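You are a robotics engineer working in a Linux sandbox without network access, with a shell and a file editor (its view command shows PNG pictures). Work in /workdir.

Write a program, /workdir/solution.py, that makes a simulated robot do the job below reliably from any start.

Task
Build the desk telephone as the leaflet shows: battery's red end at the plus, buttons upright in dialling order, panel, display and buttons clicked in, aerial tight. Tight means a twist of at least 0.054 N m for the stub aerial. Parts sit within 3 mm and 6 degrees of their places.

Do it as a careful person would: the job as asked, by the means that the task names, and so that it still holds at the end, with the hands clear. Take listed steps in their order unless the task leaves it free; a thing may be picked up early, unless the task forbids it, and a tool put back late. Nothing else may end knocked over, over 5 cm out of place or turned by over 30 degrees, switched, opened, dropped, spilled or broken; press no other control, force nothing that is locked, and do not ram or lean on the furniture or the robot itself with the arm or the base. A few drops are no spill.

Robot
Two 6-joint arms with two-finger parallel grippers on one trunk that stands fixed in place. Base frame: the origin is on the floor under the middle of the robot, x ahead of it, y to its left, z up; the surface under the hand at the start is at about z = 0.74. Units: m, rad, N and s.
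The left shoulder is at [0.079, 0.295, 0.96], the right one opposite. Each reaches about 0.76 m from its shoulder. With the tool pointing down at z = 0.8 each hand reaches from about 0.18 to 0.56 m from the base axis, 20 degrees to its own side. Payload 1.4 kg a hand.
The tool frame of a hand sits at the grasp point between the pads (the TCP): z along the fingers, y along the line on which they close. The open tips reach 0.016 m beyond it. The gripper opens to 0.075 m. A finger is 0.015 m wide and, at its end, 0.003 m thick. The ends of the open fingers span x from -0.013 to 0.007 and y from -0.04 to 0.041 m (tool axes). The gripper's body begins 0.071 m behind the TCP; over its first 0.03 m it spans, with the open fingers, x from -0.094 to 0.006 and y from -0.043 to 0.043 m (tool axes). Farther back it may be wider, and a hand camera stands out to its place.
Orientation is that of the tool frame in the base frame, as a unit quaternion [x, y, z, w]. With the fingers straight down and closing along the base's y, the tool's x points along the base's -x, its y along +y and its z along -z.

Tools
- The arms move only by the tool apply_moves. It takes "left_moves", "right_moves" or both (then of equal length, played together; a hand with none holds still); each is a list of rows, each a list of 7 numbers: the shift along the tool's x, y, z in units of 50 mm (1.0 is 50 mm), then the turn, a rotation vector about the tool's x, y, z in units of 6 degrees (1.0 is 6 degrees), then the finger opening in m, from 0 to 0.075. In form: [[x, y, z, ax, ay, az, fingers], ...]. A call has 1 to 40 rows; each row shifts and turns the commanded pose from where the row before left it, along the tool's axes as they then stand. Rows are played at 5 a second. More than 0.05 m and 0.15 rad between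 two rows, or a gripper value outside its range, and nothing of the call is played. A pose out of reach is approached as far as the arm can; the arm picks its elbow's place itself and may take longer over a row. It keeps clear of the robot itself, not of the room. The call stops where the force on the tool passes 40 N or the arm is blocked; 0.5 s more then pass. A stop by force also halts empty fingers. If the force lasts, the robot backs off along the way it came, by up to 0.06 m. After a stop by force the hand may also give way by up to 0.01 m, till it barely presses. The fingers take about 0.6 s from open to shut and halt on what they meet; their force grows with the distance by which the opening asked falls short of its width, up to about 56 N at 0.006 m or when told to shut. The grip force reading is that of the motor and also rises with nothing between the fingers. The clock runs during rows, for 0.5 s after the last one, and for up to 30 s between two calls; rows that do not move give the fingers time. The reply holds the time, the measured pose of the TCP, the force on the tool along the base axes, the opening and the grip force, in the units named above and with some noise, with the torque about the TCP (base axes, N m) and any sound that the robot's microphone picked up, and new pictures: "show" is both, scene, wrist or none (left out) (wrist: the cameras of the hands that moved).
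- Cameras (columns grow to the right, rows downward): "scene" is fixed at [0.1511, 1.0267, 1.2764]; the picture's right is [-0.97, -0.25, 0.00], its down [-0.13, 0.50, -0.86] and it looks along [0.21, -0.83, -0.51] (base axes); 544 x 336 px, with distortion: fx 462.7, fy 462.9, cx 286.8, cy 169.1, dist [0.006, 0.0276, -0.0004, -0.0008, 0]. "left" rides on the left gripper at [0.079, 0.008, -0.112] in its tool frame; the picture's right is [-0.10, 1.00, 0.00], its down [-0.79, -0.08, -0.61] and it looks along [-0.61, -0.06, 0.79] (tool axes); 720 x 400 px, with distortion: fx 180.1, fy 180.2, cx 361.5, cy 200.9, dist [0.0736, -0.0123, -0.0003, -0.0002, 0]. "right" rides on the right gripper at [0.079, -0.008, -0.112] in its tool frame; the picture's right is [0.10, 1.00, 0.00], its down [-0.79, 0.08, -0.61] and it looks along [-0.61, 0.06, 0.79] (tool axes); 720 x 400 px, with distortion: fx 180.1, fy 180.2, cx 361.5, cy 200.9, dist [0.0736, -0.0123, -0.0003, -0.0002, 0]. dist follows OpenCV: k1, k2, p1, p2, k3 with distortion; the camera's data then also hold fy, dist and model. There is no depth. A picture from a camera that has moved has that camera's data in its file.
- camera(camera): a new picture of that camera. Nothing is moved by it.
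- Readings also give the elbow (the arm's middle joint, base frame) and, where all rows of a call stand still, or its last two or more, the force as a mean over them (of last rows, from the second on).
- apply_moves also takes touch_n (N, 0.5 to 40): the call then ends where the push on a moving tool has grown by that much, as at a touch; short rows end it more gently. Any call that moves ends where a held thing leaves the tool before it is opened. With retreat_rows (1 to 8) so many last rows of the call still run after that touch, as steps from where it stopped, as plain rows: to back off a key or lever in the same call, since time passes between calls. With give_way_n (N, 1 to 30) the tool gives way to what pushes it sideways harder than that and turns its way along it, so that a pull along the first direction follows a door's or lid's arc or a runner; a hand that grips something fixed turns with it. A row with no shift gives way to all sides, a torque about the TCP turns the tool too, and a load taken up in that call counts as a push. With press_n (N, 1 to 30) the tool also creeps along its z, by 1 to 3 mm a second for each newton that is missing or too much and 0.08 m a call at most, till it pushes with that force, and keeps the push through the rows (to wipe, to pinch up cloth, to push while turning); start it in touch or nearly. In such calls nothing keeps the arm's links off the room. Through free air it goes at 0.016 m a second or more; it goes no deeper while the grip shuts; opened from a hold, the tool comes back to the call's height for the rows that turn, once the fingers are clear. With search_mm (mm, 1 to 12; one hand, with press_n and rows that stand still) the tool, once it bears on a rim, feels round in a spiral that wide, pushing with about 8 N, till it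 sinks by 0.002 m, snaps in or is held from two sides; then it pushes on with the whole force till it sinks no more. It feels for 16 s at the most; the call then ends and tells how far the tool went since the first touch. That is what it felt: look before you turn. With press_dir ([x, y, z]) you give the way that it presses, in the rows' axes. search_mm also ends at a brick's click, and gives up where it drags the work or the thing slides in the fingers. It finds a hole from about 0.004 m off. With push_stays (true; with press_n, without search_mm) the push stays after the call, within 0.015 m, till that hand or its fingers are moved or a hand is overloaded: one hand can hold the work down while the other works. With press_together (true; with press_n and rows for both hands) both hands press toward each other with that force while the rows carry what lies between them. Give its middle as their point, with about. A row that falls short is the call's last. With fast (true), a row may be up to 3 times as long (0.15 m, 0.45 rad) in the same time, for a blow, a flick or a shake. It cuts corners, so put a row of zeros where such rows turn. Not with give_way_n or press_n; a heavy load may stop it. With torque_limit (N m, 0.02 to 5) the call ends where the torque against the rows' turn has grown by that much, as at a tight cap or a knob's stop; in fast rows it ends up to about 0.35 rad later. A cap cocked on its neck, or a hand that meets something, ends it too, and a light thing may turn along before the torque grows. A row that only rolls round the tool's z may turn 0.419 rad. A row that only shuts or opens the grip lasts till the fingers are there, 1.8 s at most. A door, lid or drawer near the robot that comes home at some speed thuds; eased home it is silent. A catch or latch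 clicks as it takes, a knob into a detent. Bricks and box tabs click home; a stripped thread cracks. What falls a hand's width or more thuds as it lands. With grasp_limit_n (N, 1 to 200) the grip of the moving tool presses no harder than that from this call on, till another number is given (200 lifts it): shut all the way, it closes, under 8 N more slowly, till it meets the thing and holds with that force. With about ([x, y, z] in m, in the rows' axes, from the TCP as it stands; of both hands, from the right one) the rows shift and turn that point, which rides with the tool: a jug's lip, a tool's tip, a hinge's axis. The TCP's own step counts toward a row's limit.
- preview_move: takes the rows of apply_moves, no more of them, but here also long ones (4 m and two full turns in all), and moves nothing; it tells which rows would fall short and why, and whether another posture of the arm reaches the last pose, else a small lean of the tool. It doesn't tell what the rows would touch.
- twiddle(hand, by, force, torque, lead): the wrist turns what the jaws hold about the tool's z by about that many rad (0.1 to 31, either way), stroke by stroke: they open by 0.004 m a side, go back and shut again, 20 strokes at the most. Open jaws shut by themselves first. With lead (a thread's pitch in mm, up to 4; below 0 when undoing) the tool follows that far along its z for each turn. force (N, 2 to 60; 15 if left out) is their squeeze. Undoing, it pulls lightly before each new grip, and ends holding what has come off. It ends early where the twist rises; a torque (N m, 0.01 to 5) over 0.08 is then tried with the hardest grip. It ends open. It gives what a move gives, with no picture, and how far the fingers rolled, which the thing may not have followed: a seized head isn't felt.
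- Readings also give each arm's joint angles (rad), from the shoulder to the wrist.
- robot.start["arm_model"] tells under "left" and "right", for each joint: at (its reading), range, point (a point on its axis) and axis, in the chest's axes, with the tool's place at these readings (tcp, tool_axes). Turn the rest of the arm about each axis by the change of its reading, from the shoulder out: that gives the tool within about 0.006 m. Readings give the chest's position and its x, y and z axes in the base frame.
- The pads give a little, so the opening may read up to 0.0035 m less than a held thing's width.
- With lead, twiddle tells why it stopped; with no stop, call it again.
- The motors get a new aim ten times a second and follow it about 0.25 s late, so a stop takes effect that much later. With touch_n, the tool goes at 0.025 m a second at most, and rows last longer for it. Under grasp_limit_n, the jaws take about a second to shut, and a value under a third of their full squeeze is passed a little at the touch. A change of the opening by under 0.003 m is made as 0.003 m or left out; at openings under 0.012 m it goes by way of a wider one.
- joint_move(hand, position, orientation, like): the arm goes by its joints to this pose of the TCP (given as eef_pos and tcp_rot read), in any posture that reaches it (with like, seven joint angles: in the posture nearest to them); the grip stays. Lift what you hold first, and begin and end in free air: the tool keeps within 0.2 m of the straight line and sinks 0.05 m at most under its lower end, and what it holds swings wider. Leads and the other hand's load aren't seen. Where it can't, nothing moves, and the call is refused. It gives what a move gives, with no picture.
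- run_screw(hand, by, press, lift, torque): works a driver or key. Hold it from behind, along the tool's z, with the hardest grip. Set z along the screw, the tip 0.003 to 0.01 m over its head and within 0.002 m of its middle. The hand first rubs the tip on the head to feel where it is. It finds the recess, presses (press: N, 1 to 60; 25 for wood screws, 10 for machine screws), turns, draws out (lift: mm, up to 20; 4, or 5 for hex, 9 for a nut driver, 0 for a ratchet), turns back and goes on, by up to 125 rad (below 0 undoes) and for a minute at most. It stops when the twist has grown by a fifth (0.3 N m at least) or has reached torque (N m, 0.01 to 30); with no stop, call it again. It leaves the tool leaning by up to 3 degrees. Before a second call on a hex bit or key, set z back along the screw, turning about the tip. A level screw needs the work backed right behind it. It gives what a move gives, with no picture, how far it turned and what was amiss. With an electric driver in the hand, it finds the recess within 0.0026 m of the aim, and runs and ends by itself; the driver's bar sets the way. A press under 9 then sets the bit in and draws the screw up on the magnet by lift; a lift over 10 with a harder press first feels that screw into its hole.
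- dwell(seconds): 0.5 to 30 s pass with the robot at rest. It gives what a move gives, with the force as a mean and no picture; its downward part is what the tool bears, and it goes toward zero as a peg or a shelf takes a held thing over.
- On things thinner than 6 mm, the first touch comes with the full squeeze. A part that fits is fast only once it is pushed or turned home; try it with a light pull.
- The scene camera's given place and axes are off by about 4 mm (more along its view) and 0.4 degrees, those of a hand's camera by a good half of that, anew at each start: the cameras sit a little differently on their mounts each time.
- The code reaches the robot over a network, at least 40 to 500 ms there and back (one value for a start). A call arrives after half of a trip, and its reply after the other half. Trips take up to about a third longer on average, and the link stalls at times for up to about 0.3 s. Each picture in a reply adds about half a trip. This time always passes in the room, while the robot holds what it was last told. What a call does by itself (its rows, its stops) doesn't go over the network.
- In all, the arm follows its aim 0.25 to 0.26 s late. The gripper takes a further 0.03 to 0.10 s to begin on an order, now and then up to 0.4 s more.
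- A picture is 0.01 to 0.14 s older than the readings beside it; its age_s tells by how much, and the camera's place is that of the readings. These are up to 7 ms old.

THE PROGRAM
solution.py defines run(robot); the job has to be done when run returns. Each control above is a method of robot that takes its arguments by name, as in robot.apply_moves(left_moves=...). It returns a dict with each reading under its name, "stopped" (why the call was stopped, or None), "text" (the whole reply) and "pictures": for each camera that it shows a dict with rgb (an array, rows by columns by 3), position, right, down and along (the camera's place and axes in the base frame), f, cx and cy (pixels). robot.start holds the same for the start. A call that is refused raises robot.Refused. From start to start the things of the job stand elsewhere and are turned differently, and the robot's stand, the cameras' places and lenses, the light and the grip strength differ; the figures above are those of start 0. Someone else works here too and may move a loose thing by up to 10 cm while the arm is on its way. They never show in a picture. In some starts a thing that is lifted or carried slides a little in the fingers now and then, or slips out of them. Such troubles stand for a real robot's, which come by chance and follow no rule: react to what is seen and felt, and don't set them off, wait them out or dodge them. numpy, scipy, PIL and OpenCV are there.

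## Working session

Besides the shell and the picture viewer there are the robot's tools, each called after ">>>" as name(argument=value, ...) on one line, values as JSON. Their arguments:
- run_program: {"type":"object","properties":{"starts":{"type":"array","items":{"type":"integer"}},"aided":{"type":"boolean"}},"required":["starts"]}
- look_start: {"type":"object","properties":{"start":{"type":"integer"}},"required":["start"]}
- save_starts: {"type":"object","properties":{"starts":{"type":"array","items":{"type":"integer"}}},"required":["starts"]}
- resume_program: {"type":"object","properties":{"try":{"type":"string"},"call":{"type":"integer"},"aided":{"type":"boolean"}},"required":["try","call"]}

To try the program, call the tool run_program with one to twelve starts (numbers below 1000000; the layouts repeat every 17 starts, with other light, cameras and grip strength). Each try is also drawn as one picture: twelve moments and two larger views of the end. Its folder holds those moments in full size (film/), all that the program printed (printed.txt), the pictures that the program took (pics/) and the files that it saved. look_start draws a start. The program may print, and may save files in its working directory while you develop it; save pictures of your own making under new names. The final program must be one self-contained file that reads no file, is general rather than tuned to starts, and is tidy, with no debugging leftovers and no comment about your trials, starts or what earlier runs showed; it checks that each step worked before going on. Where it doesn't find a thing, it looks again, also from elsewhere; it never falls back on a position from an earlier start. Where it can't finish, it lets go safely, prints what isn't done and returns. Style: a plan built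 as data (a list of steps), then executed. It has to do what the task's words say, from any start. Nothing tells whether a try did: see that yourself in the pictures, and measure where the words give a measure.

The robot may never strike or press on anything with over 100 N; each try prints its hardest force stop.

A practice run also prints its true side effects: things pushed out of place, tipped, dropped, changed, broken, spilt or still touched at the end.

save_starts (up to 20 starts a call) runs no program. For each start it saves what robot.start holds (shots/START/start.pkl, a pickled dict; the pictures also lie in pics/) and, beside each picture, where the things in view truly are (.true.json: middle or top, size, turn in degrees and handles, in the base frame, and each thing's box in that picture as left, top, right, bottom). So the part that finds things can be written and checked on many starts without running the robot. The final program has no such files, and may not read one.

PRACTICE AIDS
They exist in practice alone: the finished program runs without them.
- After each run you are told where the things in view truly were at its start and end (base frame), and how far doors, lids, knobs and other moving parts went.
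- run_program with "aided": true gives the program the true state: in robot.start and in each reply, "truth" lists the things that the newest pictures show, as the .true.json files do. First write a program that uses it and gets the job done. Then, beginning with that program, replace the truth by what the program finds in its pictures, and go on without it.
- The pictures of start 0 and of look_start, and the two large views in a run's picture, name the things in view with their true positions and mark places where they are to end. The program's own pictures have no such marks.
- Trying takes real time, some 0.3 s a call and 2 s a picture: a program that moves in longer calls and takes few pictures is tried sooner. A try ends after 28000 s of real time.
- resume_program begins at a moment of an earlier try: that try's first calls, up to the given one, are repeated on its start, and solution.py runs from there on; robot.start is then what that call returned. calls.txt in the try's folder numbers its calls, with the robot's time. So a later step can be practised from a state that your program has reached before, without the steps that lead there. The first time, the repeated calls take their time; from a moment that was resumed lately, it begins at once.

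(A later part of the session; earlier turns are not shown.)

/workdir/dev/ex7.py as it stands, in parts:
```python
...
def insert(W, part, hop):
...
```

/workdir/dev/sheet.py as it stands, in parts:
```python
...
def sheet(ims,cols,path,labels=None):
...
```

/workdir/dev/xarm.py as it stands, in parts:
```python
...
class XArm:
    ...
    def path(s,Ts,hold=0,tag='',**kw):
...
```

```bash
cd /workdir && cat dev/ex7.py dev/known0.py dev/harness.py dev/mk.sh dev/pv.py dev/load.py
```

```text
PARK = {'left': shift(0.24, 0.45, 1.0) @ spin('z', 30) @ spin('y', 180), 'right': shift(0.25, -0.31, 1.0) @ spin('y', 180)}
def use(W, arm):
    for o in W.arms.values():
        if o is not arm and np.linalg.norm(o.T[:3, 3] - PARK[o.side][:3, 3]) > 0.04: W.travel(o, PARK[o.side])
def pick(W, part, hop):
    arm, kind = hop.arm, part.kind; use(W, arm); tool = inverse(part.T) @ hop.start @ kind.tools[hop.grip]; width = kind.widths[hop.grip]
    arm.opening = min(OPEN, width + 0.014)
    W.travel(arm, shift(z=HOVER) @ part.T @ tool); v = W.look(arm); T0 = part.T
    if part.name == 'board':
        part.doubt = spread([4, 4, 1], [.3, .3, 3]); s = adjust([v], [part], (4, 3, 2, 1.5, 1, 1))[0][0]; part.doubt = None
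    else: s = W.refit(part, [v])
    print(' pick', part.name, arm.side, '#%d' % W.robot.n, 'sup %.2f' % s, mmdeg(gap(part.T, T0)), 'hover err', mmdeg(gap(arm.T, shift(z=HOVER) @ T0 @ tool)))
    if s < .35: raise Trouble('lost')
    arm.move(shift(z=.006) @ part.T @ tool); arm.settle(shift(z=.005) @ part.T @ tool, 2.0); ok = arm.settle(part.T @ tool, 1.0)
    e = mmdeg(gap(arm.T, part.T @ tool)); r = arm.set_fingers(0, 4)
    v = W.look(arm); arm.held, arm.hold = part, inverse(arm.T) @ part.T; arm.hold[1, 3] = inverse(tool)[1, 3]
    H, s = W.refit_held(arm, v, 1.0); print('  grip', ok, e, 'w %.1f f %.0f' % (arm.width*1e3, r[arm.side+'_grip_force']), '#%d' % W.robot.n, 'sup %.2f' % s, mmdeg(gap(H, arm.hold)), 'z %.1f' % ((apply(arm.T @ H, part.shape.hull)[:, 2].min()-MAT_TOP)*1e3))
    arm.hold = H; arm.move(shift(z=.025) @ arm.T)
def check(W, arm, learn=True, tag=''):
    v = W.look(arm, learn); T0 = W.phone.T; s = W.refit(W.phone, [v], 1.0); H, s2 = W.refit_held(arm, v)
    d = mmdeg(gap(H, arm.hold)); arm.hold = H
    rel = inverse(W.phone.T @ arm.held.seat) @ v.T @ inverse(arm.mount) @ H
    print('  ', tag, '#%d' % W.robot.n, 'phone %.2f' % s, mmdeg(gap(W.phone.T, T0)), 'held %.2f' % s2, d, 'rel', mmdeg(gap(rel, np.eye(4)))); return rel
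def insert(W, part, hop):
    arm = hop.arm; twin = inverse(W.phone.T @ part.seat) @ hop.end
    at = lambda h: shift(z=h) @ W.phone.T @ part.seat @ twin @ inverse(arm.hold)
    W.travel(arm, at(part.depth + 0.015)); check(W, arm, tag='high')
    pt = apply(arm.hold, [0, 0, 0]); arm.move(at(part.depth + 0.004)); arm.settle(at(part.depth + 0.002), 1.0, 0.8, pt); check(W, arm, tag='low ')
    n = W.robot.n; ok = arm.settle(at(part.depth + 0.0015), 0.6, 0.8, pt); print('   settle', ok, W.robot.n - n, mmdeg(gap(arm.T @ arm.hold, at(part.depth + 0.0015) @ arm.hold)))
    for h in (part.depth - 0.0025, -0.001):
        r = arm.move(at(h), False); print('   down', mmdeg(gap(arm.T @ arm.hold, at(0) @ arm.hold)), r[arm.side+'_force'], extra(r))
    check(W, arm, False, 'in  ')
    if part.clicks:
        for f in (8, 15, 25):
            r = arm.press(f); print('   press', f, mmdeg(gap(arm.T @ arm.hold, at(0) @ arm.hold)), r.get(arm.side+'_mean force'), r['stopped'], extra(r))
            if 'click' in r['text']: break
    arm.set_fingers(part.kind.widths[hop.grip] + 0.007); arm.held = None; arm.move(shift(z=.035) @ arm.T); v = W.look(arm)
    s = W.refit(W.phone, [v], 1.0); part.T = W.phone.T @ part.seat @ twin; part.doubt = spread(2, 3); v.blockers = [W.phone]
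    s2 = adjust([v], [part], (3, 2, 1.5, 1, 1))[0][0]; part.doubt = None; print('   done #%d %.2f %.2f' % (W.robot.n, s, s2), mmdeg(gap(inverse(W.phone.T @ part.seat @ twin) @ part.T, np.eye(4))))
    W.phone.shape = W.phone.shape.joined(part.shape, part.seat); part.fitted = True
def put(W, part, hop):
    arm = hop.arm; T = hop.end @ part.kind.tools[hop.release]
    def at(): return shift(z=MAT_TOP - apply(T @ arm.hold, part.shape.hull)[:, 2].min()) @ T
    W.travel(arm, shift(z=.02) @ at()); v = W.look(arm); H, s = W.refit_held(arm, v); print('   put #%d %.2f' % (W.robot.n, s), mmdeg(gap(H, arm.hold))); arm.hold = H
    arm.move(shift(z=.003) @ at()); arm.settle(shift(*(arm.T[:2, 3] - T[:2, 3]), 0.0003) @ at(), 1.0, 2)
    part.T = laid_flat(part.shape, arm.T @ arm.hold); arm.set_fingers(part.kind.widths[hop.grip] + 0.014); arm.held = None; arm.move(shift(z=.03) @ arm.T)
def fit(W, name):
    part = W.parts[name]
    for _ in range(4):
        hop = first_hop(W, part, W.phone.T @ part.seat); pick(W, part, hop)
        if hop.release is None: return insert(W, part, hop)
        put(W, part, hop)
def begin(robot):
    W = World(robot); W.find_mat(); known0(W); robot = None
    for side, spots in (('right', [(.33, -.15, .86, 10), (.36, -.05, .84, 40)]), ('left', [(.36, .42, .88, 0), (.38, .2, .86, -30)])):
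        arm = W.arms[side]; use(W, arm); vs = [View(W.robot.start['pictures'][side])]
        for x, y, z, yaw in spots: W.travel(arm, shift(x, y, z) @ spin('z', yaw) @ spin('y', 180)); vs.append(W.look(arm))
        W.find_fingers(arm, vs)
    return W
def main(robot):
    W = begin(robot)
    for n in ('speaker', 'battery', 'board', 'panel', 'display', 'button 5', 'button 6', 'button 2', 'handset'): fit(W, n)
def known0(W):
    d = W.mat.T[:2, 3] - [0.3797, 0.129]
    for n, (x, y, yaw, tilt) in {'base': (381, 134.4, -94.2, 0), 'panel': (365, 329.1, -90, 0), 'handset': (365, 447.3, -90, 0), 'speaker': (425.3, 557.9, 0, 0), 'battery': (210.8, 362, -109.5, 0),
          'board': (498, -75, -90, 0), 'display': (509, -261.5, -55, 0), 'aerial': (409, -174, 129.5, 90), 'button 1': (273, -199.5, -131.5, 90), 'button 2': (344, -98.4, 53, 90), 'button 3': (231, -85, -68, 90),
          'button 4': (364, -175.4, 78, 90), 'button 5': (310, -82.5, -97, 0), 'button 6': (413.6, -30.5, -82, 0), 'button call': (324.3, 2, 57, 90), 'button 7': (380, -123.5, 91, 90), 'button 8': (232, 57.5, 148, 90),
          'button 9': (313, -174, -90, 0), 'button 0': (311, -128, -95, 0), 'button #': (262, -135, -90, 0), 'button *': (362, -32, -90, 0)}.items():
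        p = W.parts[n]; p.T = laid_flat(p.shape, flat_pose(x*MM+d[0], y*MM+d[1], 0, yaw) @ spin('x', tilt) @ shift(*-p.shape.middle))
    W.parts['board'].T[2, 3] += 0.008
import pickle, time, traceback
class Rec:
    "logs every call without its pixels"
    def __init__(s, robot): s.r, s.start, s.Refused, s.log, s.n = robot, robot.start, robot.Refused, [], 0
    def __getattr__(s, name):
        def call(**kw):
            r = getattr(s.r, name)(**kw); s.n += 1
            s.log.append((name, kw, {**r, 'pictures': {k: {a: b for a, b in p.items() if a != 'rgb'} for k, p in r.get('pictures', {}).items()}}))
            return r
        return call
np.set_printoptions(precision=2, suppress=True, linewidth=170)
def mmdeg(d): return (np.asarray(d)/np.repeat([MM,DEG],3)).round(1)
def extra(r):
    return ' | '.join(l for l in r['text'].split('\n') if not re.match(r'(t:|left|right|chest|truth|picture)',l))[:400]
def run(robot):
    R = Rec(robot); t = time.process_time()
    try: main(R)
    except Exception: traceback.print_exc(file=__import__('sys').stdout)
    print('calls', R.n, 'cpu %.0f' % (time.process_time()-t)); pickle.dump((robot.start, R.log), open('rec.pkl', 'wb'))
#!/bin/bash
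cd /workdir; cat src/*.py > solution.py
if [ -n "$1" ]; then echo >> solution.py; cat "$@" dev/harness.py >> solution.py; fi
python -m py_compile solution.py
"pv.py run cols zoom x0,y0,w,h n n n ... : crops of a run's pictures (turned upright)"
import sys,glob,cv2,numpy as np
sys.path.insert(0,'/workdir/dev'); from sheet import sheet
run,cols,z=sys.argv[1],int(sys.argv[2]),float(sys.argv[3]); x,y,w,h=map(int,sys.argv[4].split(',')); ims=[]
d=glob.glob(f'/workdir/runs/{run}*')[0]
for n in sys.argv[5:]:
    if n[0]=='d':
        im=cv2.imread(glob.glob(f'{d}/dbg_{int(n[1:]):04d}.jpg')[0])[...,::-1]; im=cv2.resize(im[2*y:2*(y+h),2*x:2*(x+w)],None,fx=z/2,fy=z/2,interpolation=cv2.INTER_AREA if z<2 else cv2.INTER_CUBIC)
    else:
        im=cv2.imread(glob.glob(f'{d}/pics/{int(n):03d}_*.png')[0])[::-1,::-1,::-1]; im=cv2.resize(im[y:y+h,x:x+w],None,fx=z,fy=z,interpolation=cv2.INTER_CUBIC)
    ims.append((255*(im/255.)**.75).astype(np.uint8))
sheet(ims,cols,'/tmp/a.png',sys.argv[5:])
import glob,sys,pickle,time,os
sys.path.insert(0,'/workdir/dev'); sys.path.insert(0,'/workdir')
for _f in sorted(glob.glob('/workdir/src/*.py')): exec(compile(open(_f).read(),_f,'exec'))
from sheet import sheet,pics
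np.set_printoptions(precision=3, suppress=True, linewidth=170)
def start(s): return pickle.load(open(f'/workdir/shots/{s}/start.pkl','rb'))
```

```bash
cd /workdir && ls runs/011_start0 runs/011_start0/pics | head -120; head -c 3000 runs/011_start0/calls.txt; cat runs/011_start0/printed.txt; cat dev/sheet.py
```

```text
runs/011_start0:
calls.txt
film
film.png
pics
printed.txt
rec.pkl
solution.py

runs/011_start0/pics:
000_left.json
000_left.png
000_right.json
000_right.png
000_scene.json
000_scene.png
004_right.json
004_right.png
006_right.json
006_right.png
010_left.json
010_left.png
012_left.json
012_left.png
015_left.json
015_left.png
024_left.json
024_left.png
028_left.json
028_left.png
031_left.json
031_left.png
037_left.json
037_left.png
040_left.json
040_left.png
043_left.json
043_left.png
050_left.json
050_left.png
053_left.json
053_left.png
059_left.json
059_left.png
066_left.json
066_left.png
069_left.json
069_left.png
072_left.json
072_left.png
087_left.json
087_left.png
090_left.json
090_left.png
095_left.json
095_left.png
101_left.json
101_left.png
104_left.json
104_left.png
107_left.json
107_left.png
112_left.json
112_left.png
116_left.json
116_left.png
121_left.json
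121_left.png
131_left.json
131_left.png
138_left.json
138_left.png
142_right.json
142_right.png
151_right.json
151_right.png
155_right.json
155_right.png
161_right.json
161_right.png
168_right.json
168_right.png
171_right.json
171_right.png
180_right.json
180_right.png
192_right.json
192_right.png
196_right.json
196_right.png
202_right.json
202_right.png
206_right.json
206_right.png
210_right.json
210_right.png
217_right.json
217_right.png
228_right.json
228_right.png
234_right.json
234_right.png
1 2.9 s apply_moves
2 5.1 s apply_moves
3 5.2 s camera
4 7.5 s apply_moves
5 7.6 s camera
6 10.7 s apply_moves
7 12.8 s apply_moves
8 12.9 s camera
9 15.4 s apply_moves
10 15.5 s camera
11 19.4 s apply_moves
12 19.6 s camera
13 20.6 s apply_moves
14 21.4 s apply_moves
15 22.3 s apply_moves
16 23.2 s apply_moves
17 24.1 s apply_moves
18 24.9 s apply_moves
19 26.6 s apply_moves
20 26.8 s camera
21 27.8 s apply_moves
22 32.7 s apply_moves
23 32.9 s camera
24 33.9 s apply_moves
25 34.8 s apply_moves
26 35.0 s camera
27 35.9 s apply_moves
28 36.8 s apply_moves
29 37.7 s apply_moves
30 38.6 s apply_moves
31 38.7 s camera
32 40.3 s apply_moves
33 41.3 s apply_moves
34 41.5 s camera
35 45.2 s apply_moves
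36 45.4 s camera
37 46.4 s apply_moves
38 47.3 s apply_moves
39 48.2 s apply_moves
40 49.0 s apply_moves
41 50.7 s apply_moves
42 50.9 s camera
43 51.9 s apply_moves
44 55.2 s apply_moves
45 55.4 s camera
46 56.4 s apply_moves
47 57.2 s apply_moves
48 58.2 s apply_moves
49 59.0 s apply_moves
50 59.2 s camera
51 60.2 s apply_moves
52 61.1 s apply_moves
53 62.0 s apply_moves
54 62.8 s apply_moves
55 63.7 s apply_moves
56 63.9 s camera
57 65.5 s apply_moves
58 66.3 s apply_moves
59 66.5 s camera
60 71.5 s apply_moves
61 71.7 s camera
62 72.6 s apply_moves
63 73.5 s apply_moves
64 74.4 s apply_moves
65 75.3 s apply_moves
66 76.2 s apply_moves
67 77.1 s apply_moves
68 78.1 s apply_moves
69 79.0 s apply_moves
70 79.9 s apply_moves
71 80.7 s apply_moves
72 81.6 s apply_moves
73 83.3 s apply_moves
74 83.4 s camera
75 84.4 s apply_moves
76 87.4 s apply_moves
77 87.5 s camera
78 88.6 s apply_moves
79 89.4 s apply_moves
80 90.3 s apply_moves
81 90.4 s camera
82 91.5 s apply_moves
83 92.4 s apply_moves
84 93.2 s apply_moves
85 94.1 s apply_moves
86 94.3 s camera
87 96.0 s apply_moves
88 97.0 s apply_moves
89 97.2 s camera
90 100.0 s apply_moves
91 100.2 s camera
92 101.3 s apply_moves
93 102.2 s apply_moves
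94 103.1 s apply_moves
95 104.8 s apply_moves
96 105.0 s camera
97 106.0 s apply_moves
98 108.9 s apply_moves
99 109.1 s camera
100 110.2 s apply_moves
101 111.0 s apply_moves
102 111.9 s apply_moves
103 112.0 s camera
104 113.1 s apply_moves
105 113.9 s apply_moves
106 114.9 s apply_moves
107 115.8 s apply_moves
108 116.7 s apply_moves
109 117.6 s apply_moves
110 118.7 s apply_moves
111 119.6 s apply_moves
112 119.8 s camera
113 121.4 s apply_moves
114 122.9 s apply_moves
115 124.3 s apply_moves
116 125.8 s apply_moves
117 126.6 s apply_moves
118 126.8 s camera
119 132.5 s apply_moves
120 135.4 s apply_moves
121 135.6 s camera
122 136.6 s apply_moves
123 137.5 s apply_moves
124 138.4 s apply_moves
125 139.2 s apply_moves
126 140.1 s apply_moves
127 141.0 s apply_moves
128 142.6 s apply_moves
129 142.8 s camera
130 144.1 s apply_moves
131 150.1 s apply_moves
132 150.2 s camera
133 151.4 s apply_moves
134 152.3 s apply_moves
135 153.8 s apply_moves
136 154.7 s apply_moves
137 156.7 s apply_moves
138 156.9 s camera
139 157.9 s apply_moves
140 158.8 s apply_moves
14 pick speaker left #12 sup 0.76 [ 1.3 -0.6 -0.2 -0.8 -0.   2.3] hover err [-0.8 -1.8 -1.9 -0.4  0.4  0.7]
  grip True [ 0.1  0.3 -0.9 -0.2  0.2 -0. ] w 20.2 f 56 #20 sup 0.70 [ 0.4  0.   0.5  0.5 -0.3 -0. ] z -1.1
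   high #23 phone 0.78 [0.3 0.9 0.3 0.  0.1 0. ] held 0.74 [ 0.2 -0.1 -0.3  0.3 -0.8 -0. ] rel [ 2.2 -3.5 16.9 -0.9 -0.8  0.5]
   low  #26 phone 0.79 [ 0.2  0.3  0.  -0.   0.1  0. ] held 0.70 [-0.2 -0.   0.3  0.2  0.  -0. ] rel [ 1.2  0.7  5.  -0.2 -0.1  0. ]
   settle True 2 [ 0.3  0.2 -0.3  0.   0.3 -0.2]
   down [-0.9 -0.3  1.6  0.5  0.4 -0.3] [-1.2, 2.5, 0.9] 
   down [ 0.3 -0.1 -0.4  0.7  0.4 -0.2] [-3.1, 1.9, 0.6] 
   in   #31 phone 0.79 [ 0.1  0.  -0.   0.  -0.   0. ] held 0.53 [ 0.3  0.3 -2.  -0.2 -2.6  0. ] rel [ 0.8  0.7  1.7 -0.3 -1.9 -0.3]
   done #34 0.78 0.67 [-0.7  0.3  2.3 -0.8 -0.1  0.3]
 pick battery left #36 sup 0.63 [-0.   0.4 -0.3  0.  -0.3 -0.6] hover err [ 1.  -1.7 -3.1 -0.5  0.4 -0.4]
  grip True [-0.  -0.4  0.4  0.2  0.2 -0.4] w 44.9 f 56 #42 sup 0.63 [-0.7  0.3  0.7  0.   0.3 -0.3] z -1.1
   high #45 phone 0.78 [-0.9 -1.9  0.4 -0.1 -0.3  0. ] held 0.74 [-0.4 -0.   0.4  0.1 -0.1 -0.3] rel [-1.6  2.9 18.8  0.1  0.3 -0.6]
   low  #50 phone 0.77 [-0.2 -0.8  0.   0.  -0.1  0. ] held 0.75 [-0.9 -0.1  0.8  0.  -2.6 -0.1] rel [-1.2  0.4  3.8  2.4  0.2  0.3]
   settle True 3 [-0.6  0.2  0.1  0.1  0.4 -0.1]
   down [-1.7  0.5  2.8  0.3  0.9 -0.2] [-3.7, 1.3, 0.3] 
   down [-2.   0.2 -0.4  0.3  1.2 -0.2] [-3.6, 1.1, 1.4] 
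   in   #56 phone 0.79 [ 0.3  0.8 -0.3 -0.1  0.  -0.1] held 0.72 [ 2.1  0.4 -2.5  0.1  3.2  0. ] rel [ 0.  -2.9  3.6 -4.3  0.3 -0.1]
   done #59 0.73 0.73 [-0.4 -1.   1.4 -5.5 -1.5  1.2]
 pick board left #61 sup 0.78 [ 0.5 -3.1 -2.  -0.3  0.2 -0.1] hover err [-0.4 -0.6  2.5  0.3  0.   1. ]
  grip False [ 0.  -0.9  0.9 -0.5 -0.3  0.1] w 26.7 f 56 #74 sup 0.77 [ 0.6  0.  -0.   0.1 -0.2  0.1] z 5.2
   high #77 phone 0.74 [-0.  -1.9 -1.  -0.1 -0.1 -0.1] held 0.75 [ 1.1  0.3 -1.5 -0.3 -0.1 -0. ] rel [-4.6 -0.6 26.2 -0.1  0.6  1.2]
   low  #81 phone 0.73 [0.  0.2 0.  0.  0.  0.1] held 0.80 [-1.2 -0.2  1.3  0.3  0.1  0. ] rel [ 3.3 -1.5  7.2 -0.3  0.4 -0.9]
   settle True 2 [-0.2 -0.3 -0.6  0.   0.   0. ]
   down [ 1.8 -0.9  5.9 -0.  -0.   0.1] [-3.0, 0.7, 1.1] 
   down [ 0.9 -1.   3.8 -0.2  0.3  0.2] [0.4, 1.8, 11.8] 
   in   #86 phone 0.72 [ 0.2 -0.2  0.1  0.1  0.1  0.1] held 0.80 [-0.  -0.   0.1  0.   0.   0. ] rel [ 3.5  1.3  6.2 -0.1 -0.4 -0. ]
   done #89 0.67 0.23 [ 0.6  0.8  0.1  0.4  0.1 -0.5]
 pick panel left #91 sup 0.67 [ 0.3 -0.2 -0.3  0.   0.3 -0. ] hover err [ 0.4 -1.4 -3.8 -0.8 -0.1  0.5]
  grip True [ 0.2  0.  -1.1  0.1  0.7  0. ] w 39.2 f 56 #96 sup 0.71 [-0.   0.2 -0.1  0.1 -0.   0. ] z -0.9
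   high #99 phone 0.68 [ 0.4  1.3 -0.2 -0.1  0.1  0.1] held 0.68 [-0. -0.  0.  0. -0.  0.] rel [ 4.5  4.6 20.2  0.8 -0.4 -0.4]
   low  #103 phone 0.66 [-0.2 -0.5  0.3 -0.  -0.2 -0. ] held 0.64 [ 0.  0. -0. -0.  0.  0.] rel [ 0.3 -1.9  4.6 -0.4  0.3 -0.1]
   settle True 6 [-0.5 -0.  -0.3  0.1  0.1  0.1]
   down [-0.3 -0.3  3.8  0.1  0.1  0.1] [-3.2, 2.2, 0.2] 
   down [-0.6  1.   1.1  0.5  0.6  0.1] [-4.5, 2.8, 2.2] 
   in   #112 phone 0.62 [ 0.8 -0.9 -0.5 -0.   0.3 -0. ] held 0.64 [-0. -0.  0.  0.  0.  0.] rel [-0.2 -0.5  2.5 -0.5  0.4  0.2]
   press 8 [-1.6  1.7  0.5  0.6  0.3  0.1] [-1.95, 1.26, 6.56] None 
   press 15 [-1.8  2.1 -0.9  0.6  0.3  0.1] [-1.16, 0.31, 13.32] None 
   press 25 [-1.5  3.4 -2.5  1.1  0.1  0.2] [-0.23, -0.83, 21.8] None 
   done #118 0.24 0.63 [-2.1 -2.   2.   0.3  0.1 -1.3]
 pick display right #121 sup 0.82 [-0.4 -0.1 -0.1  0.5  0.2  0.4] hover err [-5.4  1.8  1.5 -0.2  0.2  0.4]
  grip True [-0.4  0.3 -0.1 -0.2  0.5 -0.1] w 30.9 f 57 #129 sup 0.80 [-0.7  0.2  1.1 -0.1  0.1 -0.1] z -1.7
   put #132 0.79 [-0.3 -0.   0.2  0.   0.5 -0. ]
 pick display right #138 sup 0.82 [ 1.5  0.7  0.5 -0.2  0.2 -0.2] hover err [-1.  -1.3 -1.6 -0.9  0.5 -0.5]
  grip True [ 0.4  0.3  0.7 -0.4  0.2  0.1] w 30.7 f 56 #144 sup 0.79 [ 0.4 -0.1 -0.1 -0.1 -0.3 -0. ] z 0.3
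   put #147 0.78 [ 0.  -0.   0.1  0.1  0.  -0.1]
 pick display right #155 sup 0.83 [ 2.4  0.3  0.1 -0.1  0.1 -0. ] hover err [ 0.5 -2.8 -4.9 -0.9  0.3  0.1]
  grip True [ 0.5 -0.3  0.4 -0.2  0.3 -0.1] w 30.7 f 56 #166 sup 0.79 [ 0.6 -0.   0.1 -0.1 -0.2  0. ] z -0.4
   put #169 0.76 [ 0.3 -0.1 -0.3  0.1  0.3 -0.1]
 pick display right #174 sup 0.49 [ 0.3  1.5 -0.3  0.4  0.2 -0.1] hover err [-2.5 -1.2 -2.7  0.4  1.   0.2]
  grip True [ 0.9  0.2  0.6 -0.3  0.2  0.2] w 30.7 f 57 #178 sup 0.74 [-0.5  0.1 -0.3 -0.   0.3 -0. ] z -0.4
   high #181 phone 0.36 [-2.3 -2.2  1.4 -0.9 -0.1 -1. ] held 0.78 [ 0.6 -0.1 -0.8  0.1  0.2 -0.2] rel [ 0.8  3.4 22.5 -0.4 -0.1  0.2]
   low  #188 phone 0.35 [-0.3 -0.3  0.1  0.  -0.1 -0. ] held 0.77 [ 0.  -0.  -0.   0.1  0.  -0. ] rel [-2.4  2.6 11.9  1.   0.5 -0. ]
   settle True 7 [-0.1 -0.2  0.  -0.2  0.1 -0.2]
   down [-0.9 -0.4  9.1 -0.4  0.3 -0.2] [-4.6, -4.6, 4.7] 
   down [-0.7 -0.2  5.4 -0.7  0.9 -0.4] [-5.1, -5.5, 14.0] 
   in   #198 phone 0.33 [-0.8 -0.7 -0.5 -0.6  1.6  0.7] held 0.76 [ 0.4  0.  -0.1 -0.   1.7  0.1] rel [-0.7  0.9 10.6  0.4 -1.5 -1.2]
   press 8 [-0.6 -0.7  8.2 -1.9 -0.3 -1.3] [-3.81, -5.08, 10.45] None 
   press 15 [-0.9  0.2  4.5 -1.5 -0.3 -1.3] [-0.58, -1.66, 13.44] None 
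   press 25 [-1.1  0.7  1.  -1.   0.2 -1.1] [-0.77, -3.84, 20.62] None 
   done #204 0.34 0.43 [-0.7 -0.5  1.4  1.2  1.8  0.1]
Traceback (most recent call last):
  File "solution.py", line 1273, in run
    try: main(R)
         ~~~~^^^
  File "solution.py", line 1256, in main
    for n in ('speaker', 'battery', 'board', 'panel', 'display', 'button 5', 'button 6', 'button 2', 'handset'): fit(W, n)
                                                                                                                 ~~~^^^^^^
  File "solution.py", line 1244, in fit
    hop = first_hop(W, part, W.phone.T @ part.seat); pick(W, part, hop)
                                                     ~~~~^^^^^^^^^^^^^^
  File "solution.py", line 1202, in pick
    W.travel(arm, shift(z=HOVER) @ part.T @ tool); v = W.look(arm); T0 = part.T
    ~~~~~~~~^^^^^^^^^^^^^^^^^^^^^^^^^^^^^^^^^^^^^
  File "solution.py", line 1079, in travel
    arm.command(aims + [arm.calibration.reading(goal)])
    ~~~~~~~~~~~^^^^^^^^^^^^^^^^^^^^^^^^^^^^^^^^^^^^^^^^
  File "solution.py", line 846, in command
    raise Trouble(f"the {self.side} arm was held up: {stopped or 'out of reach'}")
<run_path>.Trouble: the right arm was held up: stopped in row 10 (right hand): the held thing left the tool; the commanded pose is now the measured one
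calls 205 cpu 9
import pickle,cv2,numpy as np
def pics(run):
    out=[]
    for tag,side,cp,cR,r in pickle.load(open(f'/workdir/runs/{run}/log.pkl','rb')):
        if side in r.get('pictures',{}): out.append((tag,side,r))
    return out
def sheet(ims,cols,path,labels=None):
    h=max(i.shape[0] for i in ims);w=max(i.shape[1] for i in ims)
    rows=-(-len(ims)//cols);S=np.zeros((rows*h,cols*w,3),np.uint8)
    for k,i in enumerate(ims):
        i=np.ascontiguousarray(i[...,::-1] if i.ndim==3 else np.dstack([i]*3))
        if labels is not None: cv2.putText(i,str(labels[k]),(3,14),0,0.5,(0,255,255),1,cv2.LINE_AA)
        S[k//cols*h:k//cols*h+i.shape[0],k%cols*w:k%cols*w+i.shape[1]]=i
    cv2.imwrite(path,S)
```

View /workdir/start0/pics/000_scene.png

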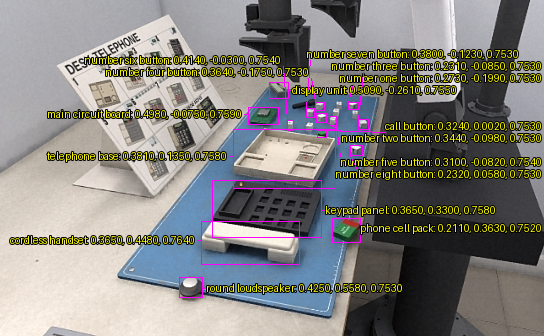

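```bash
cd /workdir && cat > dev/pv.py <<'EOF'
"pv.py run cols zoom x0,y0,w,h n n n ... : crops of a run's pictures by call number (turned upright); dN = overlay"
import sys,glob,cv2,numpy as np,pickle
sys.path.insert(0,'/workdir/dev'); from sheet import sheet
def files(d):
    fs=[f for f in sorted(glob.glob(f'{d}/pics/*.png'),key=lambda f:int(f.split('/')[-1].split('_')[0])) if not f.split('/')[-1].startswith('000_')]
    ns=[int(l.split()[0]) for l in open(f'{d}/calls.txt') if 'camera' in l]
    return dict(zip(ns,fs))
if __name__=='__main__':
    run,cols,z=sys.argv[1],int(sys.argv[2]),float(sys.argv[3]); x,y,w,h=map(int,sys.argv[4].split(',')); ims=[]
    d=glob.glob(f'/workdir/runs/{run}*')[0]; F=files(d)
    for n in sys.argv[5:]:
        if n[0]=='d':
            im=cv2.imread(glob.glob(f'{d}/dbg_{int(n[1:]):04d}.jpg')[0])[...,::-1]; im=cv2.resize(im[2*y:2*(y+h),2*x:2*(x+w)],None,fx=z/2,fy=z/2,interpolation=cv2.INTER_AREA if z<2 else cv2.INTER_CUBIC)
        else:
            im=cv2.imread(F[int(n)])[...,::-1]
            if 'scene' not in F[int(n)]: im=im[::-1,::-1]
            im=cv2.resize(im[y:y+h,x:x+w],None,fx=z,fy=z,interpolation=cv2.INTER_CUBIC)
        ims.append((255*(im/255.)**.75).astype(np.uint8))
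    sheet(ims,cols,'/tmp/a.png',sys.argv[5:])
EOF
python dev/pv.py 011 3 3 270,130,180,140 26 31 34 50 56 59 81 86 89
```

```text
(no output)
```

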